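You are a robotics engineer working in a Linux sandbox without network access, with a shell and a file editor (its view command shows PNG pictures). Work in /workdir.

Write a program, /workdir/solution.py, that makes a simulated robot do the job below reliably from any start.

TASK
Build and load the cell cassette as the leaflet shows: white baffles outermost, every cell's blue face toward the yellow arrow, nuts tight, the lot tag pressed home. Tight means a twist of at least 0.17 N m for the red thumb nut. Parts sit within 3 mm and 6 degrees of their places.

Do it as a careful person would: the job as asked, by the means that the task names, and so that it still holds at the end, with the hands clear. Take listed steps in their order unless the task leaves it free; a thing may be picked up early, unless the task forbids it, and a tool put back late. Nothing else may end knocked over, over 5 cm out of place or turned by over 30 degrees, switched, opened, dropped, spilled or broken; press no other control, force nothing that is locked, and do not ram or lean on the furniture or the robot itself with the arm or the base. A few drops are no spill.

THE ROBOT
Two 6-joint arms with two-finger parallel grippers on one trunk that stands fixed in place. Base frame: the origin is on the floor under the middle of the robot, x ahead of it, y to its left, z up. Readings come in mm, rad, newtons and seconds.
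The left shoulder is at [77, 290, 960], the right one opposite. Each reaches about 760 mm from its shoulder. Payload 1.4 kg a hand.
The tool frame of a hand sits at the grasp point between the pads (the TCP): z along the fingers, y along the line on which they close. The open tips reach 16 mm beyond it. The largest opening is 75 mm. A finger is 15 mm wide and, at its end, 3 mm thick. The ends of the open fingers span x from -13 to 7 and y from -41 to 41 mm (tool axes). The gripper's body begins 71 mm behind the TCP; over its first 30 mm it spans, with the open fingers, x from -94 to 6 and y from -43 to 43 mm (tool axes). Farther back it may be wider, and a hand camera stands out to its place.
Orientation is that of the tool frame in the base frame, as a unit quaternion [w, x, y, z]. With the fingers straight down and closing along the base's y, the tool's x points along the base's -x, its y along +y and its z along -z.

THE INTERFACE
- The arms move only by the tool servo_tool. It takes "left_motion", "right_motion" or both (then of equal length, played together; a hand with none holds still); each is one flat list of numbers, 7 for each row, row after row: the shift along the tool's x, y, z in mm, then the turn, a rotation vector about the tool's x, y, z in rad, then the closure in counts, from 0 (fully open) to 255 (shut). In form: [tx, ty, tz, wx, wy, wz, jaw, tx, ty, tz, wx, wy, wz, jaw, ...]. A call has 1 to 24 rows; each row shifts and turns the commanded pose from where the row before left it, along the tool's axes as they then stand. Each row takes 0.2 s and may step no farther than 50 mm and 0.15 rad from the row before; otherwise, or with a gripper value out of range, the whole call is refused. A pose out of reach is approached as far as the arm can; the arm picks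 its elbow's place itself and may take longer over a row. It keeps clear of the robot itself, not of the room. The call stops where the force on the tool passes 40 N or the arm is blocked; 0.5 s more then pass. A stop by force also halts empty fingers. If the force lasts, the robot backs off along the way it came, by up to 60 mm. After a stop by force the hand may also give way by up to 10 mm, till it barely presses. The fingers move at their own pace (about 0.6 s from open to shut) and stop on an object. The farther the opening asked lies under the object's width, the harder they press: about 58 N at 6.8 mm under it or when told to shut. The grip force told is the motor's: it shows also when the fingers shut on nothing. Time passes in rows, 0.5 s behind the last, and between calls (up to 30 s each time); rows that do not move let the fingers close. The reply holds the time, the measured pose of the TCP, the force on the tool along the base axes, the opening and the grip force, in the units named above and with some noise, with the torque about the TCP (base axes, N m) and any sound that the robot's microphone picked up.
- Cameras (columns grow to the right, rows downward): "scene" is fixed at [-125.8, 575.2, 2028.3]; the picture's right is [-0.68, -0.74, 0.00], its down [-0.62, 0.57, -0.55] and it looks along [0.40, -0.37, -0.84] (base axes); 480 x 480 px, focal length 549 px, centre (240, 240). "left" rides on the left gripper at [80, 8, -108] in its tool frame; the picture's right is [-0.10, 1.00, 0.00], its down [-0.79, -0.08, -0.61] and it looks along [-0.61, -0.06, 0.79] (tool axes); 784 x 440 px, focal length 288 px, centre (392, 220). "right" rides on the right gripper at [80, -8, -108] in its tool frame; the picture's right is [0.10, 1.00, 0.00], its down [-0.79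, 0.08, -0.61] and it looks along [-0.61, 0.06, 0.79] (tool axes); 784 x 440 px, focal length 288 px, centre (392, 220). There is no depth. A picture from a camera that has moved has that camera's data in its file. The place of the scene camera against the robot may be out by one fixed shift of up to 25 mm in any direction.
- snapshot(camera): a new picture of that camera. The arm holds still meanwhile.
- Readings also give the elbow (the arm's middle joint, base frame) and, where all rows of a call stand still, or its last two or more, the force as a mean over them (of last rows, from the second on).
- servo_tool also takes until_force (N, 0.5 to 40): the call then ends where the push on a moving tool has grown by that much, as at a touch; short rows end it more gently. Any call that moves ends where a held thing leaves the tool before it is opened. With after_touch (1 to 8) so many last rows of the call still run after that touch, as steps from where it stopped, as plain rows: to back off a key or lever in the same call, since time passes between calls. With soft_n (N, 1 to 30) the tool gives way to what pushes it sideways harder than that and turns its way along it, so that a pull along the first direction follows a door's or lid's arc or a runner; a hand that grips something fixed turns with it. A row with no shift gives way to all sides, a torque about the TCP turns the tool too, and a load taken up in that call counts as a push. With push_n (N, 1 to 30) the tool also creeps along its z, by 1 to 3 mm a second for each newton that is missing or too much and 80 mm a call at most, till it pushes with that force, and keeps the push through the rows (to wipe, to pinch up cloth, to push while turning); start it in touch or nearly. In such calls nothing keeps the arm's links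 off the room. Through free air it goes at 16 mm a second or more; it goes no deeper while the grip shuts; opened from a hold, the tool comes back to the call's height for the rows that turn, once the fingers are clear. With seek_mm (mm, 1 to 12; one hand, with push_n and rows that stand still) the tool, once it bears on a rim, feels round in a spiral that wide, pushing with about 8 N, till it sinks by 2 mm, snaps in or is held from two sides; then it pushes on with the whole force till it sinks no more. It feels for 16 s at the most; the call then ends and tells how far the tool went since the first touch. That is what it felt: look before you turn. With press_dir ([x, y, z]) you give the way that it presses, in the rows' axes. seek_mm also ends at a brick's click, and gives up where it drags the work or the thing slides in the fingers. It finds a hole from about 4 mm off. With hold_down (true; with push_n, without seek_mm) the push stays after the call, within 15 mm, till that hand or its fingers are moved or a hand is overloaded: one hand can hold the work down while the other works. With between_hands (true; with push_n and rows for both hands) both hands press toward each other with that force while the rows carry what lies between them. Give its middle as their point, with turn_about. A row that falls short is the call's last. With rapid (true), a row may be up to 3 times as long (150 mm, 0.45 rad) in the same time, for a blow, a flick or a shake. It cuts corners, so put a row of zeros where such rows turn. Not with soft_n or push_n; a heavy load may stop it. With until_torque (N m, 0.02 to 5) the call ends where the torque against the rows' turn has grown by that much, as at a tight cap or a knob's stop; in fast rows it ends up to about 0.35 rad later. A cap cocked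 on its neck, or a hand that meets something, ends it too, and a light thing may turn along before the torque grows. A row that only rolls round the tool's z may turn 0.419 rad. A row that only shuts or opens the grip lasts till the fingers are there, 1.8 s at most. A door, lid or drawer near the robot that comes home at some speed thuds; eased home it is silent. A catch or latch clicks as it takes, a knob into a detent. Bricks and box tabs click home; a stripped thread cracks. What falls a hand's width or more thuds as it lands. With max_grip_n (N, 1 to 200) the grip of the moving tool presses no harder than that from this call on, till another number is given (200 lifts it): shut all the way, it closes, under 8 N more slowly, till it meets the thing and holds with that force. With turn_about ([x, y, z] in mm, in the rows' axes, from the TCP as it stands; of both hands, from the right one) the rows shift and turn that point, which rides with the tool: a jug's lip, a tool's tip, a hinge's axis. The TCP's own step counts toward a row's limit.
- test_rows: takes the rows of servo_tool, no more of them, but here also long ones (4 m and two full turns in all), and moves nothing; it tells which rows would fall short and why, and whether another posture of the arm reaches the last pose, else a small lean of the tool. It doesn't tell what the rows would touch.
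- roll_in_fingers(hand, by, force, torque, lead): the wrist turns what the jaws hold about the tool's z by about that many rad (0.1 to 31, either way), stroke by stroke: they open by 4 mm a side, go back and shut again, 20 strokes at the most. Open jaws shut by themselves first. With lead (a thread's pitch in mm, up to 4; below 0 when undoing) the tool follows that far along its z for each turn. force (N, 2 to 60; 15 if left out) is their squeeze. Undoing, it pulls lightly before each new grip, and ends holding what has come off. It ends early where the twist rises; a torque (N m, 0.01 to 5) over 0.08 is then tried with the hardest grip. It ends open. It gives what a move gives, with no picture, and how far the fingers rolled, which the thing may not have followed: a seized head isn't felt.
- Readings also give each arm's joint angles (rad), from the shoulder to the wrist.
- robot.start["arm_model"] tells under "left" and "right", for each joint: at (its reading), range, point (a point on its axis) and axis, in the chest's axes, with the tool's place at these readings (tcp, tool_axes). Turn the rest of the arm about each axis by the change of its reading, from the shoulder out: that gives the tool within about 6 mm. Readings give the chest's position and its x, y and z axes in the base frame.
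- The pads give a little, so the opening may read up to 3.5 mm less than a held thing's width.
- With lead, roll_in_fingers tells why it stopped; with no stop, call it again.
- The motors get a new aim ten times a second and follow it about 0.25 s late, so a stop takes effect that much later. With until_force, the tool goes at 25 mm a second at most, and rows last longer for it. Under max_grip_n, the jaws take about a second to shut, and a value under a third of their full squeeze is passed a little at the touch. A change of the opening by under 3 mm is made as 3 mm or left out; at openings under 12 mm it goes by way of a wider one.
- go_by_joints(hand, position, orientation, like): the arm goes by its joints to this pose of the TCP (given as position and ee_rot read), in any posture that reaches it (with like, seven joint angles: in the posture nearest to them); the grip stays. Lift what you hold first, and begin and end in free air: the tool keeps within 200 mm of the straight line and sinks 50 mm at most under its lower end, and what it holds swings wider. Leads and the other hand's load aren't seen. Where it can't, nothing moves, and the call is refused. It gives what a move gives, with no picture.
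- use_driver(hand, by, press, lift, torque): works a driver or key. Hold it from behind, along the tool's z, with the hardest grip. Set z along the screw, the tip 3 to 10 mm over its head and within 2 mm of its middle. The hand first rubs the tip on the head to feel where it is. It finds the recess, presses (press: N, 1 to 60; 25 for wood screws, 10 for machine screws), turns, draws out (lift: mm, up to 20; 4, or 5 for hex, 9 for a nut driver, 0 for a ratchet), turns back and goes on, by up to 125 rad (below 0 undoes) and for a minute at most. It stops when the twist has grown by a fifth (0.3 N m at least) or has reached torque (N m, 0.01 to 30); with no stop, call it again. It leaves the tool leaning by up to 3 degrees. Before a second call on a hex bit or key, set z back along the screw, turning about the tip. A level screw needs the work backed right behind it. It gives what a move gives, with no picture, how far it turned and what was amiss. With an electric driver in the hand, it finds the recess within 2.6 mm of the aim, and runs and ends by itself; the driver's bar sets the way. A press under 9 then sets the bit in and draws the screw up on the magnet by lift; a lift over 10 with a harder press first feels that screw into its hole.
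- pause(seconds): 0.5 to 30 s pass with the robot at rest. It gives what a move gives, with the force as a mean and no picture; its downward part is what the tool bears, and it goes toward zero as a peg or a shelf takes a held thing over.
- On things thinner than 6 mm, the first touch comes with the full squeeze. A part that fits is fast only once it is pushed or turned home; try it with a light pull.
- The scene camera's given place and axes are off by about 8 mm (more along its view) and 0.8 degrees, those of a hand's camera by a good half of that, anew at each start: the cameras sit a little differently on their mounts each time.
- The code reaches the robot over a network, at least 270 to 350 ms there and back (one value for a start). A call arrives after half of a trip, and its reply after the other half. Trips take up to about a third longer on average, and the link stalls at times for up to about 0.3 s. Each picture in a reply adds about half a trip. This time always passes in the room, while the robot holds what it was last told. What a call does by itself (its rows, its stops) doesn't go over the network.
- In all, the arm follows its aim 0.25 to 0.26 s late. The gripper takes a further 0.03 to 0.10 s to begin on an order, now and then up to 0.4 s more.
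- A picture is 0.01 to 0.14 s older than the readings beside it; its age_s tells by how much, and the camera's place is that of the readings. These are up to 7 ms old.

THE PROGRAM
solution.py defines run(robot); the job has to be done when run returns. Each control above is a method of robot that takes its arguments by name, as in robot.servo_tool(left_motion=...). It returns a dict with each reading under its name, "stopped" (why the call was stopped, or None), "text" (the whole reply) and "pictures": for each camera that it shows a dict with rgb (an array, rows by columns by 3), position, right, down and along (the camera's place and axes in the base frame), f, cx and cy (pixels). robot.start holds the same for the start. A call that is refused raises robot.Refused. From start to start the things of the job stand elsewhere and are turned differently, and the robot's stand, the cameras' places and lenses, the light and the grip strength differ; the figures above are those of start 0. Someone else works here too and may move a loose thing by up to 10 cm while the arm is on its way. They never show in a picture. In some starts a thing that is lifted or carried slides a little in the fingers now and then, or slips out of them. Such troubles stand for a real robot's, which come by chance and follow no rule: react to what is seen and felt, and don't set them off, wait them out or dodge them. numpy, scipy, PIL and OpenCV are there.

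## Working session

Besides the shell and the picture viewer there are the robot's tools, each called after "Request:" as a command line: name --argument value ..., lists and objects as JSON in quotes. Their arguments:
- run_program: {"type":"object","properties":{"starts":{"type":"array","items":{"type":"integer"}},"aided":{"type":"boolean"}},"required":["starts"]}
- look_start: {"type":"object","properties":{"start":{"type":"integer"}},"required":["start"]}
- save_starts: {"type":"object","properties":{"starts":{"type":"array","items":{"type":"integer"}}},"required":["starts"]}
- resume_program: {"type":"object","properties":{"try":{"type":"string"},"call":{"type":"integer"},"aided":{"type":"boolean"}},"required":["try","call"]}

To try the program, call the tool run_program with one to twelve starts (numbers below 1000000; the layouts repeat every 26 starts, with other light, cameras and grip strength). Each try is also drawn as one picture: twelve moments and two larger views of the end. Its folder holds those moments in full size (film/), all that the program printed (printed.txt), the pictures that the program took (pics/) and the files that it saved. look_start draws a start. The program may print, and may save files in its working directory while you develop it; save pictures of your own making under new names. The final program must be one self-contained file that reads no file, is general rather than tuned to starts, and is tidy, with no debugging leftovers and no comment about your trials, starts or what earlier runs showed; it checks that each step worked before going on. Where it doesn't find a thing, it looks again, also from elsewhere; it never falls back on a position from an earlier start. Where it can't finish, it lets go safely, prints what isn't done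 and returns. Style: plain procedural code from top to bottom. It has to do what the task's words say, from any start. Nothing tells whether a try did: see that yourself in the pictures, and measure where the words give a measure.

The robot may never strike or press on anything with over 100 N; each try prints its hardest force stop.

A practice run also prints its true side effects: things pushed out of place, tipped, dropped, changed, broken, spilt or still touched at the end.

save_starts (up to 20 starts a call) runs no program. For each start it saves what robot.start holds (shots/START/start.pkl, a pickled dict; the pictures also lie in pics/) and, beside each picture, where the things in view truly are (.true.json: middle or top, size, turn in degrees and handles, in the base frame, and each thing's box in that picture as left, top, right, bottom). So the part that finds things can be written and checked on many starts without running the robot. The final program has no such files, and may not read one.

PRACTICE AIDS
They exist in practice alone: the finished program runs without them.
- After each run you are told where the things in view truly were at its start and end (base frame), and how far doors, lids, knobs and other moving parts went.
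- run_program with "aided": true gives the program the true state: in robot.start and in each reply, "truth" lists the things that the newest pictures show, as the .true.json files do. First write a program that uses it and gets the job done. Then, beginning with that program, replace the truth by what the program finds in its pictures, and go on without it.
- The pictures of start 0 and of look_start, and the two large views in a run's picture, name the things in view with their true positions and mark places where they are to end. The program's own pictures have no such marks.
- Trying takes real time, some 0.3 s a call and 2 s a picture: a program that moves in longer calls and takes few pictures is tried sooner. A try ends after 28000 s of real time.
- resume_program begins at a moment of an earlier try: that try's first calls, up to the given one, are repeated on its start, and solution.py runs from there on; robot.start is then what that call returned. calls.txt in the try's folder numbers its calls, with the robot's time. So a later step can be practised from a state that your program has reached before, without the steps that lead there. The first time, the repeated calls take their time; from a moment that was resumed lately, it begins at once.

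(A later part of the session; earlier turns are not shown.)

```bash
cd /workdir && cat src/50_motion.py src/55_survey.py
```

```text
# ---------------------------------------------------------------- moving the arms

PLAY = np.array([5.5, 13, 6, 6, 8, 6]) / 1000
DROOP_LIMIT = np.array([30, 50, 80, 60, 40, 40]) / 1000
STIFFNESS = np.array([80, 80, 80, 10, 10, 10]) * 1000.0
aim, meant, taut, droop, closure, opening, held = {}, {}, {}, {}, {}, {}, {}
heard = []


def read_pose(reply, hand):
    w, x, y, z = reply[hand + "_ee_rot"]
    return frame(Rotation.from_quat([x, y, z, w]).as_matrix(), reply[hand + "_position"])


def read(reply):
    state["reply"] = reply
    heard.extend(line for line in reply["text"].splitlines() if line.startswith("heard"))
    for hand in HANDS:
        set_joints(hand, backward(hand, read_pose(reply, hand)))
        opening[hand] = reply[hand + "_grip_width"]
        set_opening(hand, opening[hand])


def lose_aim(hand):
    """Takes the commanded pose to be where the hand is, as after a stop."""
    aim[hand], meant[hand] = forward(hand, joints[hand]), joints[hand]
    taut[hand], droop[hand] = np.zeros(6), np.zeros(6)


def stride(a, b):
    """The length of a step between two poses, a turn counting as an arc of 300 mm radius."""
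    step = untwist(inverse(a) @ b)
    return max(norm(step[:3]), 300 * norm(step[3:]))


def between(a, b, count):
    """Poses on the straight way from a to b, ending with b."""
    step = untwist(inverse(a) @ b)
    return [a @ twist(step * (k + 1) / count) for k in range(count)]


def send(robot, hand, poses, **options):
    """Plays commanded poses. Raises LookupError if the hand meets something or loses what it holds."""
    rows = []
    for goal in poses:
        for pose in between(aim[hand], goal, int(stride(aim[hand], goal) / 44) + 1):
            rows += untwist(inverse(aim[hand]) @ pose).tolist() + [closure[hand]]
            aim[hand] = pose
    for first in range(0, len(rows), 24 * 7):
        read(robot.servo_tool(**{hand + "_motion": rows[first:first + 24 * 7]}, **options))
        short = "out of reach" in state["reply"]["text"] and stride(aim[hand], forward(hand, joints[hand])) > 25
        if short or state["reply"]["stopped"]:
            lose_aim(hand)
            raise LookupError(state["reply"]["stopped"] or "out of reach")


def rest(robot, hand):
    send(robot, hand, [aim[hand]])


def densified(way, step=0.03):
    pieces = [np.linspace(a, b, int(abs(b - a).max() / step) + 2)[1:] for a, b in zip(way, way[1:])]
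    return np.concatenate([way[:1]] + pieces)


def led(hand, q):
    """The pose to command for these joints: each is led by its friction play, the way it moves."""
    moves = (q - meant[hand]) * taut[hand] > 0
    moves |= abs(q - meant[hand]) > 0.002
    taut[hand], meant[hand] = np.where(moves, np.sign(q - meant[hand]), taut[hand]), np.where(moves, q, meant[hand])
    return forward(hand, meant[hand] + taut[hand] * PLAY + droop[hand])


def joints_in_reach(hand, tool):
    """The joints for one or many poses of the TCP. Raises LookupError if the arm cannot take them all."""
    q = joints_for(hand, np.array(tool))
    if leeway(q).min() < min(-0.06, leeway(meant[hand]) - 0.01):
        raise LookupError("out of reach")
    return q


def follow(robot, hand, path, pace=26.0):
    """Moves a hand along a joint path, easing in and out, at most pace mm a row."""
    way = densified(np.array([meant[hand], *path]))
    tools = [forward(hand, q) for q in way]
    steps = [stride(a, b) for a, b in zip(tools, tools[1:])]
    length = np.cumsum(np.r_[0, np.maximum(steps, 200 * abs(np.diff(way, axis=0)).max(1)) + 1e-9])
    progress = np.cumsum([0.4] + [1] * math.ceil(length[-1] / pace) + [0.4])
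    rows = [np.interp(progress / progress[-1] * length[-1], length, column) for column in way.T]
    send(robot, hand, [led(hand, q) for q in np.transpose(rows)])


def straight(hand, start, end):
    """The joint path that takes the TCP along a straight line between two true poses."""
    return list(joints_in_reach(hand, between(start, end, int(stride(start, end) / 10) + 1)))


def slide(robot, hand, pose, pace=10.0):
    follow(robot, hand, straight(hand, true_tool(hand, meant[hand]) @ local[hand], pose), pace)


def learn_droop(hand, share=1.0):
    """What the joints miss in free air is made up for in the next move. Returns what is too large for that."""
    miss = untwist(inverse(forward(hand, joints[hand])) @ forward(hand, meant[hand]))
    miss[3:] -= miss[3:].clip(-0.002, 0.002) / 2
    wanted = droop[hand] + share * (backward(hand, forward(hand, joints[hand]) @ twist(miss)) - joints[hand])
    droop[hand] = wanted.clip(-DROOP_LIMIT, DROOP_LIMIT)
    return wanted - droop[hand]


def arrive(robot, hand, pose, within=0.5, tries=4):
    """Comes to a pose from a short run-up above it, so that friction acts on each joint as before.

    This is repeated until the readings say that the TCP is there.
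    """
    end = joints_in_reach(hand, pose)
    run_up = end - joints_for(hand, shift(z=8) @ pose)
    run_up = np.where(run_up < 0, -1, 1) * abs(run_up).clip(0.012, 0.04)
    for _ in range(tries):
        back = [led(hand, q) for q in np.linspace(meant[hand], end - run_up, 3)[1:]]
        send(robot, hand, back + [led(hand, end - run_up * k) for k in (1, 0.7, 0.4, 0.15, 0, 0)])
        learn_droop(hand, 0.6)
        miss = untwist(inverse(world(hand)) @ pose)
        note("arrive", hand, miss * (1, 1, 1, 1e3, 1e3, 1e3))
        if norm(miss[:3]) < within and norm(miss[3:]) < within / 150 + 0.003:
            return


def wind_up(hand, force, torque):
    """By how much the soft joints must be led for the TCP to exert this force and torque (N mm)."""
    tool = true_tool(hand, joints[hand])
    slopes = [untwist(inverse(tool) @ true_tool(hand, joints[hand] + e)) / 1e-4 for e in np.eye(6) * 1e-4]
    return slopes @ (np.array([force, torque]) @ tool[:3, :3]).ravel() / STIFFNESS


def bear(robot, hand, force=(0, 0, 0), torque=(0, 0, 0)):
    """Lets the hand exert a force and torque where it stands; with neither, it goes slack.

    If much of the force is missing afterwards, the robot has let go of the command.
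    """
    lead = wind_up(hand, force, torque)
    share = 0.36 / max(0.36, abs(lead).max())
    follow(robot, hand, [joints[hand] + share * lead], 10)
    rest(robot, hand)
    if norm(state["reply"][hand + "_ft_force"]) < share * norm(force) - 13:
        lose_aim(hand)
        raise LookupError("the arm gave way")


def counts(width):
    return float(np.clip(255 * (1 - width / 75), 0, 255))


def set_jaws(robot, hand, width, **options):
    closure[hand] = counts(width)
    send(robot, hand, [aim[hand]] * 2, **options)


# ---------------------------------------------------------------- keeping clear

CHEST = np.array([[(-200, -490, 775), (175, 490, 865)], [(-20, 225, 850), (140, 375, 1060)],
                  [(-20, -375, 850), (140, -225, 1060)]], float)


def obstacle(pose, boxes):
    return inverse(pose), boxes, boxes.min((0, 1)) - 25, boxes.max((0, 1)) + 25


def obstacles(hand, ignored=()):
    """All that a hand must not run into: the things, the robot's chest and the leaflet."""
    room = [obstacle(world(name), shape[name]["boxes"]) for name in shape
            if hand not in lineage(name) and name not in ignored]
    return room + state["leaflet"] + [obstacle(np.eye(4), CHEST)]


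def hand_points(hand, width, parts):
    """Points on these parts of a hand at this opening, in the tool's frame."""
    set_opening(hand, width)
    points = [carry(inverse(world(hand)) @ world(name), shape[name]["skin"]) for name in parts]
    set_opening(hand, opening[hand])
    return np.concatenate(points)


def gap(points, room):
    """The least distance of the points from the table and the obstacles, up to 25 mm."""
    least = min(25.0, points[:, 2].min() - TABLE)
    mean = (points.min(0) + points.max(0)) / 2
    radius = norm(points.max(0) - mean)
    for back, boxes, low, high in room:
        centre = carry(back, mean)
        if norm(centre - centre.clip(low, high)) < radius:
            near = carry(back, points)
            near = near[((near > low) & (near < high)).all(1), None]
            if len(near):
                least = min(least, norm(near - near.clip(boxes[:, 0], boxes[:, 1])).min())
    return least


def route(hand, end):
    """The shortest of some arched joint paths that keeps clear of the room, else the clearest."""
    start, room = joints[hand], obstacles(hand)
    points = hand_points(hand, opening[hand], family(hand))
    ends = [true_tool(hand, q) for q in (start, end)]
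    gaps = [gap(carry(pose, points), room) for pose in ends]
    best = -np.inf, None
    for rise, fold in ((0, 0), (0.08, 0), (0.16, 0), (0.1, 0.4), (0.27, 0), (0.22, 0.4), (0.4, 0.2), (0.3, 0.8)):
        arch = np.array([0, -rise - fold * 0.55, fold, rise - fold * 0.45, 0, 0])
        way = [(q + arch).clip(np.minimum(LOWEST, q), np.maximum(HIGHEST, q)) for q in (start, end)] + [end]
        spare = 0.0
        for q in densified(np.array([start] + way), 0.05):
            pose = true_tool(hand, q)
            needed = min([18.0] + [g - 2 + 0.2 * norm(pose[:3, 3] - e[:3, 3]) for g, e in zip(gaps, ends)])
            spare = min(spare, gap(carry(pose, points), room) - needed)
            if spare <= best[0]:
                break
        if spare > best[0]:
            best = spare, way
        if spare == 0:
            break
    if best[0] < 0:
        note("tight route", hand, best[0])
    return best[1]


def elbow_room(hand, q):
    """How far, seen from above, an arm at these joints stays from the other arm."""
    lines = []
    for arm, at in ((hand, q), (OTHER[hand], joints[OTHER[hand]])):
        wrist, *ends = carry(forward(arm, at), [(-44, 0, -166), (0, 0, 0), (70, 0, -110)])[:, :2]
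        lines.append(np.r_[np.linspace((60, 300 * SIDE[arm]), wrist, 10), ends])
    return norm(lines[0][:, None] - lines[1]).min()


def mirrored(hand, x, y, z, azimuth, lean):
    return tool_at(x, y * SIDE[hand], z, azimuth * SIDE[hand] * DEG, lean * DEG)


def park(robot, hand):
    """Takes a hand out to its own side, unless it is there."""
    pose = mirrored(hand, 330, 460, 970, 0, 5)
    if stride(world(hand), pose) > 60:
        follow(robot, hand, route(hand, joints_for(hand, pose)))


def needs_room(hand, end):
    """Whether the other arm is in the way of a move to these joints."""
    return min(elbow_room(hand, q) for q in np.linspace(joints[hand], end, 8)) < 170


def travel(robot, hand, pose):
    """Takes a hand to a pose in free air; the other hand makes way. A large miss there is put down to the aim."""
    end = joints_in_reach(hand, pose)
    if needs_room(hand, end):
        park(robot, OTHER[hand])
    follow(robot, hand, route(hand, end))
    aim[hand] = forward(hand, backward(hand, aim[hand]) - learn_droop(hand))


# ---------------------------------------------------------------- looking round

LOOKOUTS = [(270, 90, 980, -10, 5), (450, 180, 980, -5, 25), (300, 340, 990, 0, 5), (400, 480, 980, -10, 20)]


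def picture(robot, hand):
    """A picture of a hand's camera, taken again if the arm was still moving, with the hand and its opening."""
    for _ in range(3):
        shot = robot.snapshot(camera=hand)["pictures"][hand]
        if stride(camera_pose(hand, shot) @ inverse(listed_mount[hand]), forward(hand, joints[hand])) < 3:
            break
        note("RETAKE", stride(camera_pose(hand, shot) @ inverse(listed_mount[hand]), forward(hand, joints[hand])))
        rest(robot, hand)
    return hand, shot, opening[hand]


def near_lookout(hand, lookout, scatter):
    poses = [mirrored(hand, *lookout + d * scatter) for d in rng.uniform(-1, 1, (20, 5)) * (30, 70, 15, 25, 8)]
    return next((pose for pose in poses if leeway(joints_for(hand, pose)) > 0), mirrored(hand, *lookout))


def wake(robot):
    """Sets up both arms and finds each camera's mount from the fingers in its first picture."""
    for hand in HANDS:
        tool, first = read_pose(robot.start, hand), robot.start["pictures"][hand]
        listed_shift[hand] = first["position"] - carry(tool, (80, 8 * SIDE[hand], -108))
        listed_mount[hand] = inverse(tool) @ camera_pose(hand, first)
        add_hand(hand)
    read(robot.start)
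    for hand in HANDS:
        lose_aim(hand)
        closure[hand] = 0.0
        fit(make_view(hand, robot.start["pictures"][hand], opening[hand]), [hand + " finger a", hand + " finger b"])


def find_missing(view):
    take_in(view)
    for name in THINGS:
        if name not in shape and (name == "base" or "base" in shape):
            find(view, name)


def place_leaflet(feet):
    """The leaflet as obstacles: it leans back from the longest straight row of its feet."""
    strips = [feet[abs(feet[:, 1] - y) < 10] for y in range(-440, 441, 20)]
    row = np.array([np.median(strip, 0) @ (1, 1j) for strip in strips if len(strip) > 12])
    rows = [row[abs(((row - a) * abs(b - a) / (b - a)).imag) < 5] for a, b in itertools.combinations(row, 2)]
    if not rows:
        return []
    a, *_, b = max(rows, key=len)
    return [obstacle(on_table(a.real, a.imag, np.angle(b - a) - math.pi / 2) @ turn(Y, 0.2),
                     np.array([[(-3, -20, 0), (120, abs(b - a) + 20, 400)]]))]


def review(shots):
    """Fits the pictures once more, now that the errors of the arms are roughly known."""
    recentre()
    feet, tally = [np.zeros((0, 2))], np.zeros((9, 2, 2))
    for shot in shots:
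        view = make_view(*shot)
        if any(take_in(view).values()):
            feet.append(white_feet(view))
            tally += count_blue(view)
        trace(view, "review")
    read(state["reply"])
    state["leaflet"] = place_leaflet(np.concatenate(feet))
    return sort_plates(tally)


def footprint(name, pose, margin=0.0):
    """The four corners of the patch of table that a thing covers, with all it holds, at one or many poses."""
    back = LYING.get(kind(name), np.eye(4)) @ inverse(world(name))
    points = np.concatenate([carry(back @ world(part), box(*np.ravel([shape[part]["low"], shape[part]["high"]], "F")))
                             for part in family(name)])
    (x0, y0, _), (x1, y1, _) = points.min(0) - margin, points.max(0) + margin
    corners = np.array([(x0, y0, 0, 1), (x1, y0, 0, 1), (x1, y1, 0, 1), (x0, y1, 0, 1)])
    return np.swapaxes(pose @ inverse(LYING.get(kind(name), np.eye(4))) @ corners.T, -1, -2)[..., :2]


def survey(robot):
    """Looks over the table with both hands, and again from other places while something is missing.

    The patch that the things span, and a hand's width at its sides, is noted as safe table.
    """
    shots = []
    for attempt, hand in itertools.product(range(4), HANDS):
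        park(robot, OTHER[hand])
        set_jaws(robot, hand, 0)
        for lookout in LOOKOUTS:
            travel(robot, hand, near_lookout(hand, lookout, attempt > 0))
            shots.append(picture(robot, hand))
            find_missing(make_view(*shots[-1]))
            if len(shots) >= 2 * len(LOOKOUTS) and all(name in shape for name in THINGS) and review(shots):
                corners = np.concatenate([footprint(name, world(name)) for name in THINGS])
                state["table"], state["rack"] = (corners.min(0) - (0, 80), corners.max(0) + (0, 80)), world("rack")
                return
    raise RuntimeError("not found: " + (", ".join(name for name in THINGS if name not in shape) or "seven blue faces"))
```

```bash
cd /workdir && cat src/60_plan.py
```

```text
# ---------------------------------------------------------------- choosing grasps and places

TIP = np.array([(8.2, 0, 12.7), (-3, 0, 14.9), (-16.8, 0, -0.5)])
LEANS = (-30, -20, -10, 0, 10, 20, 30, 38, 45, 50)
ABOVE = shift(z=22)
SMALL = ["comb 1", "comb 2", "bar", "nut 1", "nut 2", "tag"]
STEPS = [["tag"], ["end plate 1", "end plate 2"], ["comb 1", "comb 2"], PLATES[7:], PLATES[:7], ["bar"], ["nut 1", "nut 2"]]
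CASSETTE = np.array([[(-124, -84, 0), (124, 84, 77)], [(-128, -13, 0), (128, 13, 101)]], float)
mounted, home, done, spoilt = {}, {}, set(), []


def grasp(x, y, floor, azimuth, lean):
    """The tool pose, in a thing's frame, whose pads are over (x, y) and reach down to the height floor."""
    tool = tool_at(0, 0, 0, azimuth * DEG, lean * DEG)
    return shift(*(x, y) - carry(tool, (0, 0, 8))[:2], floor - carry(tool, TIP)[:, 2].min()) @ tool


def grasps(spots, floor, azimuths, leans=LEANS):
    return [(grasp(x, y, floor, azimuth, lean), math.hypot(x, y) / 40 + (lean / 30) ** 2)
            for (x, y), azimuth, lean in itertools.product(spots, azimuths, leans)]


def tag_grasps():
    """Grasps of the lying tag's head that leave its stem free; the steep ones let the hand stand it up."""
    found = []
    for azimuth, lean in itertools.product((0, 180), (-35, -33, -20, 0, 20, 35, 44, 47, 50)):
        tool = grasp(0, 0, 3, azimuth, lean)
        found.append((inverse(LYING["tag"]) @ shift(-7 - carry(tool, TIP)[:, 0].min()) @ tool, (lean / 30) ** 2))
    return found


def handling(width, lift, choices, entry=0.0, depth=0.0, tips=((0, 0, 0),), slack=(1.1, 1.1)):
    """How a kind of thing is handled.

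    It is so wide in the grip and comes free after that lift. At the height entry over its seat its
    tips meet their openings, which they may miss by the slack along its x and y; it sinks freely
    to the height depth.
    """
    poses, costs = map(np.array, zip(*choices))
    return {"width": width, "jaws": width + 14, "lift": lift, "grasps": poses, "costs": costs, "entry": entry,
            "depth": depth, "tips": np.array(tips, float), "slack": np.array(slack)}


ALONG_PLATE, AT_STUDS = [(0, y) for y in range(-45, 46, 15)], [(-STUD, 0, 0), (STUD, 0, 0)]
PLATE_HANDLING = handling(3, 28, grasps(ALONG_PLATE, 49, (90, -90)), 58, 0, [(0, -64, 0), (0, 64, 0)], (2.0, 1.1))
HANDLING = {
    "cell": PLATE_HANDLING,
    "baffle": PLATE_HANDLING,
    "end plate": handling(12, 22, grasps(ALONG_PLATE, 47, (90, -90)), 91),
    "comb": handling(18, 22, grasps([(x, 0) for x in range(-77, 78, 22)], 3, (0, 180)), 22, 0, AT_STUDS, (1.2, 1.6)),
    "bar": handling(22, 22, grasps([(x, 0) for x in range(-80, 81, 20)], 2.5, (0, 180)), 25, 0, AT_STUDS),
    "nut": handling(25, 22, grasps([(0, 0)], 3, range(0, 360, 15)), 15, 5.8),
    "tag": handling(16.6, 22, tag_grasps(), 10, 7.5, [(0, 0, -10)], (0.8, 0.8)),
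}
MAKESHIFT = {"tag": [handling(24, 22, [(inverse(LYING["tag"]) @ pose, cost)
                                         for pose, cost in grasps([(-5, 0)], 2.6, (90, -90))])]}
TAG_PRESS = handling(16.6, 0, [(pose, abs(math.acos(-pose[2, 2]) - 0.2) * 8)
                               for pose, _ in grasps([(0, 0)], 5, range(0, 360, 15), (0, 11, 20, 28, 36))])


def seats(name):
    """The places on the base that are still open to a part, each with the turns that it may take there."""
    ends = {"tag": [shift(*TAG_HOLE, 16)], "bar": [shift(z=76)],
            "end plate": [shift(k * STUD, 0, 10) for k in (-1, 1)],
            "nut": [shift(k * STUD, 0, 86) for k in (-1, 1)],
            "comb": [turn(Z, a) @ shift(0, -66.5, 54) for a in (0, math.pi)],
            "baffle": [shift(k * PITCH, 0, 10) for k in (-4, 4)],
            "cell": [shift(k * PITCH, 0, 10) for k in range(-3, 4)]}[kind(name)]
    turns = {"tag": 24, "nut": 12, "comb": 1, "cell": 1}.get(kind(name), 2)
    taken = [mounted[other][:3, 3] for other in done if kind(other) == kind(name)]
    return np.array([[pose @ turn(Z, 2 * math.pi * k / turns) for k in range(turns)] for pose in ends
                     if all(norm(pose[:3, 3] - at) > 10 for at in taken)])


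def ease(hand, tools, rise=0.0):
    """The leeway of the joints at many tool poses, and this far above them."""
    return np.min([leeway(joints_for(hand, shift(z=z) @ tools)) for z in {0, rise}], 0)


def first_in_reach(hand, tools):
    return next((tool for tool in tools if ease(hand, tool) > 0), tools[-1])


def stand_off(hand, tool):
    """The pose from which a hand comes to a grasp: above it, and as far back as the arm allows."""
    return first_in_reach(hand, [ABOVE @ tool @ shift(z=-back) for back in (30, 20, 10, 0)])


def strain(spare):
    return 0.25 / (0.04 + np.clip(spare, 0, 0.4))


def room_for(hand, *ignored):
    """The obstacles that stay when the other hand has made way."""
    return obstacles(hand, family(OTHER[hand]) + list(ignored))


def has_room(hand, tool, width, room):
    """Whether the hand keeps clear of everything on its way down to this pose."""
    fingers = hand_points(hand, width, [hand + part for part in (" finger a", " finger b", " heel a", " heel b")])
    others = hand_points(hand, width, [hand + " carriage", hand + " body", hand + " camera"])
    return all(gap(carry(pose, fingers), room) > 1.8 and gap(carry(pose, others), room) > 7
               for pose in (tool, shift(z=11) @ tool, ABOVE @ tool @ shift(z=-30)))


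def lift(name, how):
    """How far a thing must rise to come free."""
    return how["entry"] + 6 if parent[name] == "base" else how["lift"]


def open_grasps(name, how, built=False):
    """For each hand and each grasp of a thing where it is: the joints' leeway, or -1 if it is not open.

    With built, the hand must also keep clear of the finished cassette.
    """
    tools = world(name) @ how["grasps"]
    spare = {hand: np.full(len(tools), -1.0) for hand in HANDS}
    if parent[name] in HANDS:
        spare[parent[name]][:] = 1
        return spare
    for hand in HANDS:
        room = room_for(hand) + [obstacle(world("base"), CASSETTE)] * built
        for k, s in enumerate(ease(hand, tools, lift(name, how))):
            if s > 0.02 and has_room(hand, tools[k], how["jaws"], room):
                spare[hand][k] = s
    return spare


def as_held(name, how):
    """A way of handling a thing, narrowed to the present grasp if it is in a hand."""
    return dict(how, grasps=inverse(local[name])[None], costs=np.zeros(1)) if parent[name] in HANDS else how


def ways_to_take(name):
    return [HANDLING[kind(name)]] + MAKESHIFT.get(kind(name), [])


def graspable(name, built=False):
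    return any((spare > 0).any() for how in ways_to_take(name) for spare in open_grasps(name, how, built).values())


@contextlib.contextmanager
def supposing(name, pose, gone=()):
    """For planning: lets a thing lie at this pose on the table for a while, and others be out of the way."""
    before = dict(parent), dict(local)
    parent[name], local[name] = None, pose
    local.update({other: shift(5000) for other in gone})
    try:
        yield
    finally:
        parent.update(before[0])
        local.update(before[1])


def plan(name, how, start, goals, rise, along=None):
    """The best way to take a thing, by the grasps open at the start, to one of many poses from that far above.

    Another thing may move along with it. Tool poses at which something went wrong come last. Returns
    the cost, the hand, the grasp and the goal's index, or None.
    """
    options = []
    for hand in HANDS:
        usable = np.flatnonzero(start[hand] > 0.02)
        spare = np.minimum(start[hand][usable], ease(hand, goals[:, None] @ how["grasps"][usable], rise))
        cost = how["costs"][usable] + strain(spare)
        options += [(cost[i, j], hand, usable[j], i) for i, j in np.argwhere(spare > 0.02)]
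    rooms = {hand: room_for(hand, *family(along or name)) for hand in HANDS}
    best = None
    for cost, hand, j, i in sorted(options)[:400]:
        hold = how["grasps"][j]
        if best and cost > best[0]:
            break
        cost += 2 * sum(stride(pose @ hold, tool) < 45 for tool in spoilt for pose in (world(name), goals[i]))
        if (not best or cost < best[0]) and has_room(hand, goals[i] @ hold, how["jaws"], rooms[hand]):
            best = cost, hand, hold, i
    return best


def plan_mounting(name, start, places):
    how = as_held(name, HANDLING[kind(name)])
    return plan(name, how, start, world("base") @ shift(z=how["depth"]) @ places, how["entry"] + 6 - how["depth"])


def stroke_holds(hand, nut, lean):
    """Grasps all round a nut in clockwise order, five degrees apart, centred on the way from the shoulder."""
    facing = np.arctan2(nut[..., 1, 3] - 300 * SIDE[hand], nut[..., 0, 3] - 60) - np.arctan2(nut[..., 1, 0], nut[..., 0, 0])
    return level_poses(0, 0, facing[..., None] + np.arange(100, -101, -5) * DEG, 0) @ grasp(0, 0, 3, 0, lean)


def best_stroke(nut):
    """The hand and its grasps, in clockwise order, that turn a nut at this pose the farthest."""
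    best = -np.inf, None, None
    for hand, lean in itertools.product(HANDS, (0, 10, 20, 30, 38)):
        holds, room = stroke_holds(hand, nut, lean), room_for(hand, "nut 1", "nut 2")
        free = np.array([spare > 0.06 and has_room(hand, nut @ hold, HANDLING["nut"]["jaws"], room)
                         for spare, hold in zip(ease(hand, nut @ holds, 15), holds)])
        for run in np.split(np.arange(len(free)), np.flatnonzero(~free)):
            run = run[free[run]]
            run = run[max(0, len(run) - 29) // 2:][:29]
            if len(run) > 12 and len(run) - lean / 2 > best[0]:
                best = len(run) - lean / 2, hand, holds[run]
    return best[1:]


def viewpoints(point, distance):
    """Hands and free tool poses that point at a spot from about this far, the handiest first."""
    options = []
    for hand, azimuth, lean, extra in itertools.product(HANDS, range(-60, 61, 30), (0, 15, 30, 45), (0, 50, 100)):
        tool = tool_at(*point, azimuth * DEG, lean * DEG) @ shift(z=-distance - extra)
        spare = ease(hand, tool)
        if spare > 0.03:
            options.append((lean / 30 + extra / 25 + abs(azimuth) / 200 + 0.05 / spare, hand, tool))
    for _, hand, tool in sorted(options, key=lambda option: option[0]):
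        if gap(carry(tool, hand_points(hand, opening[hand], family(hand))), room_for(hand)) > 20:
            yield hand, tool


def middle(name):
    return carry(world(name), (shape[name]["low"] + shape[name]["high"]) / 2)


def side_view(hand, name):
    """A free pose, best the present one, from which a hand's camera sees what the other hand works on from the side."""
    options = [world(hand)]
    for bearing, distance, z, aside, lean in itertools.product(
            (50, 70, 90, 110, 135), (110, 160, 220, 290), (120, 165, 210), (140, 180, 220), (10, 30, 50)):
        a = SIDE[hand] * bearing * DEG
        options.append(tool_at(*middle(name)[:2] + distance * np.array([math.cos(a), math.sin(a)]), TABLE + z,
                               a + aside * DEG, lean * DEG))
    options = np.array(options)
    eyes = options @ local[hand + " eye"]
    sight = middle(name) - eyes[:, :3, 3]
    cost = norm(sight) / (0.3 + abs(sight @ world(OTHER[hand])[:3, 1]) / norm(sight))
    cost[0] *= 0.65
    room, before, points = obstacles(hand), joints[hand], hand_points(hand, opening[hand], family(hand))
    for k in np.argsort(cost):
        q = joints_for(hand, options[k])
        if norm(sight[k]) < 430 and leeway(q) > 0.05 and elbow_room(hand, q) > 190 and not needs_room(hand, q) \
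                and gap(carry(options[k], points), room) > 20:
            set_joints(hand, q)
            edges = exposed(name, eyes[k, :3, 3], set(shape) - set(family(hand)))["at"]
            rays = carry(inverse(eyes[k]) @ world(name), edges[unhidden(name, edges, eyes[k, :3, 3], family(hand))])
            set_joints(hand, before)
            if (abs(rays[:, :2]) < rays[:, 2:] * (1.15, 0.65)).all(1).sum() > max(12, 0.8 * len(edges)):
                return options[k]
    return None


def level_poses(x, y, yaw, z=TABLE):
    """Many poses that stand level."""
    x, y, yaw = np.broadcast_arrays(x, y, yaw)
    poses = np.zeros(x.shape + (4, 4)) + shift(z=z)
    poses[..., 0, 3], poses[..., 1, 3] = x, y
    poses[..., 0, 0] = poses[..., 1, 1] = np.cos(yaw)
    poses[..., 1, 0], poses[..., 0, 1] = np.sin(yaw), -np.sin(yaw)
    return poses


def apart(a, b):
    """The gap between rectangles given by their corners; below zero where they overlap."""
    a, b = np.broadcast_arrays(a, b)
    axes = np.concatenate([np.diff(a[..., :3, :], axis=-2), np.diff(b[..., :3, :], axis=-2)], -2)
    axes = np.swapaxes(axes / norm(axes)[..., None], -1, -2)
    a, b = a @ axes, b @ axes
    return np.maximum(a.min(-2) - b.max(-2), b.min(-2) - a.max(-2)).max(-1)


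def lying_about(but):
    return [name for name in shape if parent[name] is None and name != but]


def on_safe_table(patches, margin=0.0):
    low, high = state["table"]
    return ((patches > low - margin) & (patches < high + margin)).all((-1, -2))


def free_spots(name, avoid=()):
    """Poses in which a thing could lie on the table clear of all others and of these patches, with that gap."""
    low, high = state["table"]
    poses = level_poses(*rng.uniform((*low, -math.pi), (min(high[0], 600), high[1], math.pi), (30000, 3)).T)
    poses = poses @ LYING.get(kind(name), np.eye(4))
    poses = poses[on_safe_table(footprint(name, poses))]
    patches, clear = footprint(name, poses), np.full(len(poses), 50.0)
    for patch in [footprint(other, world(other)) for other in lying_about(name)] + list(avoid):
        clear = np.minimum(clear, apart(patches, patch))
    keep = np.flatnonzero(clear > 16)[:900]
    return poses[keep], clear[keep]


def plan_stopover(name, how, avoid=(), onward=True):
    """A way to a spot on the table, clear of these patches, from which a part can be taken anew to its seat.

    Without onward, it need only be graspable there. Returns the hand, the grasp and the spot, or None.
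    """
    usual, places = HANDLING[kind(name)], seats(name).reshape(-1, 4, 4)
    start = open_grasps(name, how)
    spots, clear = free_spots(name, avoid)
    goals = world("base") @ shift(z=usual["depth"]) @ places[:, None] @ usual["grasps"]
    end = {hand: ease(hand, goals, usual["entry"] + 6 - usual["depth"]) for hand in HANDS}
    for hand in HANDS:
        room = room_for(hand, name)
        end[hand] = np.array([next((spare[i] for i in np.argsort(-spare) if spare[i] > 0.02
                                    and has_room(hand, tools[i], usual["jaws"], room)), -1)
                              for spare, tools in zip(end[hand].T, goals.swapaxes(0, 1))])
    cost = 20 / clear
    for leg, grip_by, missing in ((start, how, np.inf), (end, usual, np.inf if onward else 12)):
        spare = np.array([np.minimum(leg[hand], ease(hand, spots[:, None] @ grip_by["grasps"], 22)) for hand in HANDS])
        cost = cost + np.where(spare > 0.03, grip_by["costs"] + strain(spare), missing).min((0, 2))
    for k in np.argsort(cost)[:min(30, np.isfinite(cost).sum())]:
        way = plan(name, how, start, spots[[k]], 22)
        if way:
            with supposing(name, spots[k]):
                again = open_grasps(name, usual, name != "tag")
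                if plan_mounting(name, again, places) if onward else max(map(max, again.values())) > 0:
                    return way[1], way[2], spots[k]
    return None


def plan_press():
    return plan("tag", TAG_PRESS, open_grasps("tag", TAG_PRESS), world("tag")[None], 0)


def choose(names):
    """The part to mount next, with its hand, grasp and seat, so that the others keep good ways too."""
    places, ways = seats(names[0]), []
    for name in names:
        start = open_grasps(name, as_held(name, HANDLING[kind(name)]))
        ways.append([plan_mounting(name, start, turns) for turns in places])
    cost = np.array([[way[0] if way else 1000 for way in row] for row in ways])
    i, j = min(zip(*linear_sum_assignment(cost)), key=lambda pair: cost[pair])
    return ways[i][j] and (names[i], *ways[i][j][1:3], places[j][ways[i][j][3]])
```

```bash
cd /workdir && cat src/70_skills.py
```

```text
# ---------------------------------------------------------------- taking and placing

astray = set()


def root(name):
    return lineage(name)[-1]


def look(robot, hand, *parts, again=False):
    """Takes a picture and brings all that shows in it up to date, these parts with special care.

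    Things may have shifted a little, unless this is another look at the same moment. A thing that
    is not where it was is sought nearby. Returns for each thing whether it was seen.
    """
    view = state["view"] = make_view(*picture(robot, hand))
    for name in () if again else lying_about(None):
        loosen_on_table(name, 0.6, 0.3)
        for part in with_contents(name)[1:]:
            loosen(part, spread((0.1, 0.1, 0), 0.05))
    seen = take_in(view)
    for name in lying_about(None):
        if name in astray or (seen[name] is False and (name in map(root, parts) or in_plain_view(view, name))):
            seen[name] = find(view, name, np.inf if name in astray else 130)
            note("SOUGHT", name, seen[name])
        if seen[name]:
            astray.discard(name)
    seen.update({name: confirm(view, name) for name in {*held.values(), *parts} - set(seen)})
    trace(view, "look")
    return seen


def look_from_side(robot, hand, name):
    """Lets the other hand look at what this one works on, since a camera hardly sees shifts along its line of sight."""
    pose = side_view(OTHER[hand], name)
    note("NO SIDE VIEW") if pose is None else 0
    if pose is not None:
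        with contextlib.suppress(LookupError):
            if stride(world(OTHER[hand]), pose) > 1:
                travel(robot, OTHER[hand], pose)
            seen = look(robot, OTHER[hand], name, again=True)[name]
            note("side view", name, seen, norm(middle(name) - world(OTHER[hand] + " eye")[:3, 3]))


def in_plain_view(view, name):
    eye = world(view["hand"] + " eye")[:3, 3]
    whole = len(exposed(name, eye, [name])["at"])
    return len(visible(view, name)["at"]) > 0.6 * whole and norm(eye - world(name)[:3, 3]) < 330


def examine(robot, name):
    """Takes a close look at a thing on the table and works out afresh which way it points."""
    astray.add(name)
    inspect(robot, name)


def inspect(robot, name, distance=60, tries=3):
    """Looks at a thing from up to so many different sides. Returns whether it was seen."""
    used = []
    for hand, tool in viewpoints(middle(name), distance + shape[name]["high"][2] / 2):
        if len(used) < tries and all(stride(tool, other) > 200 for other in used):
            used.append(tool)
            travel(robot, hand, tool)
            if look(robot, hand, name)[name]:
                return True
    return False


def expect(name, pose, seen):
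    """Raises LookupError unless a thing, if it shows, is about at this pose."""
    if seen is False:
        astray.add(root(name))
    if seen is False or stride(pose, world(name)) > 45:
        raise LookupError(name + " is not where it was")


def offset(name, pose):
    """The twist from a pose to where a thing is, in the pose's axes."""
    return untwist(inverse(pose) @ world(name))


def back_off(robot, hand):
    tool = world(hand)
    follow(robot, hand, straight(hand, tool, ABOVE @ tool) + straight(hand, ABOVE @ tool, stand_off(hand, tool)), 14)


def grip(robot, hand, name, hold, how):
    """Shuts the hand on a thing. Raises LookupError if it has moved or the opening comes out wrong."""
    planned = world(name)

    def aim_anew():
        expect(name, planned, look(robot, hand, name)[name])
        return world(name) @ hold

    closure[hand] = counts(how["jaws"])
    spoilt.append(planned @ hold)
    travel(robot, hand, stand_off(hand, planned @ hold))
    tool = aim_anew()
    slide(robot, hand, first_in_reach(hand, [shift(z=z) @ ABOVE @ tool for z in (8, 0)]), 14)
    arrive(robot, hand, ABOVE @ tool, 2.0, 2)
    tool = aim_anew()
    for _ in range(3):
        slide(robot, hand, tool, 7)
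        note("at grasp", name, offset(hand, tool) * (1, 1, 1, 57, 57, 57), state["reply"][hand + "_ft_force"])
        if norm(offset(hand, tool)[:3]) < 3:
            break
        learn_droop(hand, 0.6)
    if norm(offset(hand, tool)[:3]) < 7:
        set_jaws(robot, hand, 0, max_grip_n=200)
        note("shut", opening[hand])
    if is_empty(hand) or not -2.5 < opening[hand] - how["width"] < 2:
        set_jaws(robot, hand, how["jaws"])
        back_off(robot, hand)
        raise LookupError("no grip on " + name)
    spoilt.pop()


def pick(robot, hand, name, hold, how):
    grip(robot, hand, name, hold, how)
    slip, rise = untwist(inverse(world(hand)) @ world(name) @ hold) * (1, 0, 1, 0, 1, 0), lift(name, how)
    if parent[name] in CONTENTS:
        home[name] = parent[name], local[name]
    put(name, hand, twist(slip) @ inverse(hold), IN_GRIP, world(hand))
    held[hand] = name
    slide(robot, hand, shift(z=rise) @ world(hand), 7)
    check_hold(robot, hand)
    note("in hand", untwist(local[name] @ hold) * (1, 1, 1, 57, 57, 57))


def is_empty(hand):
    return opening[hand] < 1.2


def check_hold(robot, hand, *goals):
    """Looks at what a hand holds. Raises LookupError if it is lost, or if where it should go has moved."""
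    if is_empty(hand):
        raise LookupError(held[hand] + " has slipped out")
    before = [world(name) for name in goals]
    seen = look(robot, hand, *goals)
    note("POOR HOLD", held[hand]) if not seen[held[hand]] else 0
    for name, pose in zip(goals, before):
        expect(name, pose, seen[name])


def release(robot, hand, holder, pose):
    """Opens the hand on a thing that should now have this pose in that holder. Returns whether it is seen."""
    name = held.pop(hand)
    bear(robot, hand)
    set_jaws(robot, hand, opening[hand] + 15)
    put(name, holder, pose, spread(1.0, 0.7) * (holder is not None))
    if holder is None:
        loosen_on_table(name, 4, 4)
    back_off(robot, hand)
    return look(robot, hand, name)[name] or inspect(robot, name)


def set_down(robot, hand, spot):
    name = held[hand]
    travel(robot, hand, ABOVE @ spot @ inverse(local[name]))
    check_hold(robot, hand)
    arrive(robot, hand, shift(z=10) @ spot @ inverse(local[name]), 1.5, 2)
    slide(robot, hand, shift(z=-3) @ spot @ inverse(local[name]), 4)
    rest(robot, hand)
    if not release(robot, hand, None, spot):
        astray.add(name)


def misses(name, seat):
    """How far each tip of a thing is from its place in a seat on the base, in the seat's axes."""
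    tips = HANDLING[kind(name)]["tips"]
    return carry(inverse(world("base") @ seat) @ world(name), tips) - tips


def height(name, seat):
    return misses(name, seat)[:, 2].max()


def is_down(name, seat):
    z = misses(name, seat)[:, 2] - HANDLING[kind(name)]["depth"]
    return z.mean() < 2.5 and z.max() < 5


def over(name, seat, z):
    """The tool pose that holds a thing this high over its seat."""
    return world("base") @ shift(z=z) @ seat @ inverse(local[name])


def line_up(robot, hand, name, seat):
    """Brings the held thing just over its seat. Returns whether it is seen to be near enough."""
    how = HANDLING[kind(name)]
    for allowed in (1.1, 1.4, 2.5):
        arrive(robot, hand, over(name, seat, how["entry"] + 3.5), how["slack"].min(), 3)
        check_hold(robot, hand)
        note("hover", name, misses(name, seat).ravel())
        if norm(misses(name, seat)[:, :2] / how["slack"]).max() < allowed:
            return True
    return False


def jiggle(robot, hand, name, seat, size):
    """Sways a thing that has caught round its seat, under a light push."""
    t, level = np.linspace(0, 2 * math.pi, 60), height(name, seat) - 3.5
    sway = np.c_[np.sin(2 * t), np.sin(3 * t), np.sin(5 * t) / 200] * size
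    poses = [over(name, seat @ shift(x, y) @ turn(Z, yaw), level) for x, y, yaw in sway]
    follow(robot, hand, joints_in_reach(hand, poses), 5)
    note("jiggled", name, misses(name, seat).ravel())


def lower(robot, hand, name, seat):
    """Lets the held thing down into its seat step by step, jiggling it where it catches. Returns whether it is down."""
    how, sizes = HANDLING[kind(name)], [5.0, 3.5, 2.5]
    while True:
        goal = max(height(name, seat) - 11, how["depth"] - 4)
        slide(robot, hand, over(name, seat, goal), 5)
        if goal < how["depth"] or height(name, seat) > goal + 5:
            rest(robot, hand)
            check_hold(robot, hand)
            note("down", name, misses(name, seat).ravel(), state["reply"][hand + "_ft_force"])
            if is_down(name, seat):
                return True
            if height(name, seat) > goal + 4:
                if not sizes:
                    return False
                if len(sizes) < 3:
                    look_from_side(robot, hand, name)
                jiggle(robot, hand, name, seat, sizes.pop())


def push(robot, hand, forces):
    """Pushes straight down, harder and harder, until something snaps or the arm can do no more. Returns the former."""
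    heard.clear()
    with contextlib.suppress(LookupError):
        for force in forces:
            bear(robot, hand, (0, 0, -force))
            note("push", force, state["reply"][hand + "_ft_force"], heard)
            if "snap" in " ".join(heard):
                break
    bear(robot, hand, (0, 0, -3))
    state["snapped"] = "snap" in " ".join(heard)
    return state["snapped"]


def resists_pull(robot, hand):
    bear(robot, hand)
    before = world(hand)
    slide(robot, hand, shift(z=8) @ before, 4)
    rest(robot, hand)
    note("pull", (world(hand) - before)[:3, 3], state["reply"][hand + "_ft_force"])
    return (world(hand) - before)[2, 3] < 2.5


def push_in(robot, hand, name, seat):
    """Dips the held tag into its hole and pushes it home, or at least far enough for it to stand."""
    slide(robot, hand, over(name, seat, HANDLING["tag"]["depth"] - 1), 3)
    rest(robot, hand)
    check_hold(robot, hand)
    note("dipped", misses(name, seat).ravel(), state["reply"][hand + "_ft_force"])
    if norm(misses(name, seat)[0, :2]) > 1.8 and height(name, seat) > 8.8:
        return False
    for forces in ((7, 15), (15, 21, 26)):
        if push(robot, hand, forces):
            return True
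        loosen(name, IN_GRIP, world(hand))
        loosen(hand, spread(1.5, 0.3))
        check_hold(robot, hand)
        look_from_side(robot, hand, name)
        note("pushed", forces, misses(name, seat).ravel())
        if height(name, seat) < 5.5 or norm(misses(name, seat)[0, :2]) > 2.5:
            break
    return height(name, seat) < 7 and norm(misses(name, seat)[0, :2]) < 6 or resists_pull(robot, hand)


def insert(robot, hand, name, seat):
    """Puts the held part into its seat. Returns whether it went in; if not, it is still held."""
    def clear():
        return first_in_reach(hand, [over(name, seat, HANDLING[kind(name)]["entry"] + z) for z in (14, 10, 6)])

    travel(robot, hand, clear())
    for _ in range(8 if name == "tag" else 4):
        loosen(name, 0.6 * IN_GRIP, world(hand))
        check_hold(robot, hand, "base")
        look_from_side(robot, hand, name)
        if line_up(robot, hand, name, seat) and (push_in if name == "tag" else lower)(robot, hand, name, seat):
            return True
        slide(robot, hand, shift(z=(clear() - world(hand))[2, 3]) @ world(hand))
    spoilt.append(over(name, seat, HANDLING[kind(name)]["depth"]))
    return False


def stray_yellow():
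    """How many yellow pixels round the tag's hole in the last picture the standing tag does not explain."""
    view = state["view"]
    yellow = (view["maps"][8 + COLOURS.index("yellow")] == 0) & ~taken_pixels(view, set(shape) - {"tag"})
    spots = carry(inverse(world("base")), table_points(view, np.argwhere(yellow)[:, ::-1], TABLE + 16))
    note("stray", (norm(spots[:, :2] - TAG_HOLE) < 35).sum())
    return (norm(spots[:, :2] - TAG_HOLE) < 35).sum()


def in_seat(name, seat):
    miss, upright = misses(name, seat), (inverse(seat) @ local[name])[2, 2] > math.cos(5 * DEG)
    note("IN SEAT", name, miss.ravel(), upright)
    highest = HANDLING[kind(name)]["depth"] + 2.5
    return upright and abs(miss[:, :2]).max() < 2.3 and -5 < height(name, seat) < highest \
        and (name != "tag" or stray_yellow() < 20)


def press_home(robot):
    """Takes the standing tag from above and presses it down until it snaps or is seen to be home."""
    for force in (30, 34, 36):
        way = None if state["snapped"] else plan_press()
        if way is None:
            break
        hand = way[1]
        grip(robot, hand, "tag", way[2], TAG_PRESS)
        push(robot, hand, force * np.array([0.4, 0.65, 0.85, 1, 1]))
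        bear(robot, hand)
        set_jaws(robot, hand, TAG_PRESS["jaws"])
        put("tag", "base", shift(z=1) @ mounted["tag"], spread((0.25, 0.25, 3), 0.5))
        back_off(robot, hand)
        seen = look(robot, hand, "tag")["tag"] or inspect(robot, "tag")
        look_from_side(robot, hand, "tag")
        note("PRESSED", seen, state["snapped"], misses("tag", mounted["tag"]))
        if seen and force > 30 and height("tag", mounted["tag"]) < 0.9 and in_seat("tag", mounted["tag"]):
            return True
    return state["snapped"]


def wrench(robot, hand):
    """Twists the gripped nut with a set torque for as long as it yields slowly. Returns whether it has stopped."""
    turned = []
    for _ in range(20):
        before = world(hand)
        bear(robot, hand, torque=(0, 0, -400))
        turned.append(heading(before @ inverse(world(hand))))
        note("wrench", turned[-1] * 1000, state["reply"][hand + "_moment"], state["reply"][hand + "_ft_force"])
        if len(turned) > 2 and not 0.008 < sum(turned[-2:]) < 0.05:
            break
    twisting = state["reply"][hand + "_moment"][2]
    bear(robot, hand)
    return sum(turned[-2:]) <= 0.008 and twisting > 0.24


def tighten(robot, name, hand, holds):
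    """Runs a nut down in strokes with a grip so light that it slips at the end, then twists it tight."""
    seat, jaws = mounted[name], HANDLING["nut"]["jaws"]

    def tools(z):
        return world("base") @ shift(z=height(name, seat) + z) @ seat @ holds

    park(robot, OTHER[hand])
    closure[hand] = counts(jaws)
    travel(robot, hand, ABOVE @ tools(0)[0])
    look(robot, hand, name)
    slide(robot, hand, tools(0)[0], 7)
    for _ in range(1800 // len(holds)):
        loosen(name, spread((0.05, 0.05, 0.5), 0.05))
        if look(robot, hand, name)["base"] is False or stride(world(hand), tools(0)[0]) > 25:
            break
        if norm(offset(hand, tools(0)[0])[:3]) > 1.5:
            arrive(robot, hand, tools(0)[0], 1.5, 2)
        if height(name, seat) < 2.2:
            set_jaws(robot, hand, 0, max_grip_n=45)
            tight = opening[hand] > 21 and wrench(robot, hand)
            set_jaws(robot, hand, jaws)
            if tight:
                back_off(robot, hand)
                return True
        set_jaws(robot, hand, 0, max_grip_n=9)
        with contextlib.suppress(LookupError):
            follow(robot, hand, joints_for(hand, tools(-2)), 40)
        note("stroke", height(name, seat), opening[hand], offset(hand, tools(0)[-1])[:3], state["reply"][hand + "_moment"][2])
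        set_jaws(robot, hand, jaws)
        stop = np.argmin([stride(tool, world(hand)) for tool in tools(0)])
        follow(robot, hand, joints_for(hand, tools(0)[stop::-1]), 40)
        learn_droop(hand, 0.5)
    back_off(robot, hand)
    return False
```

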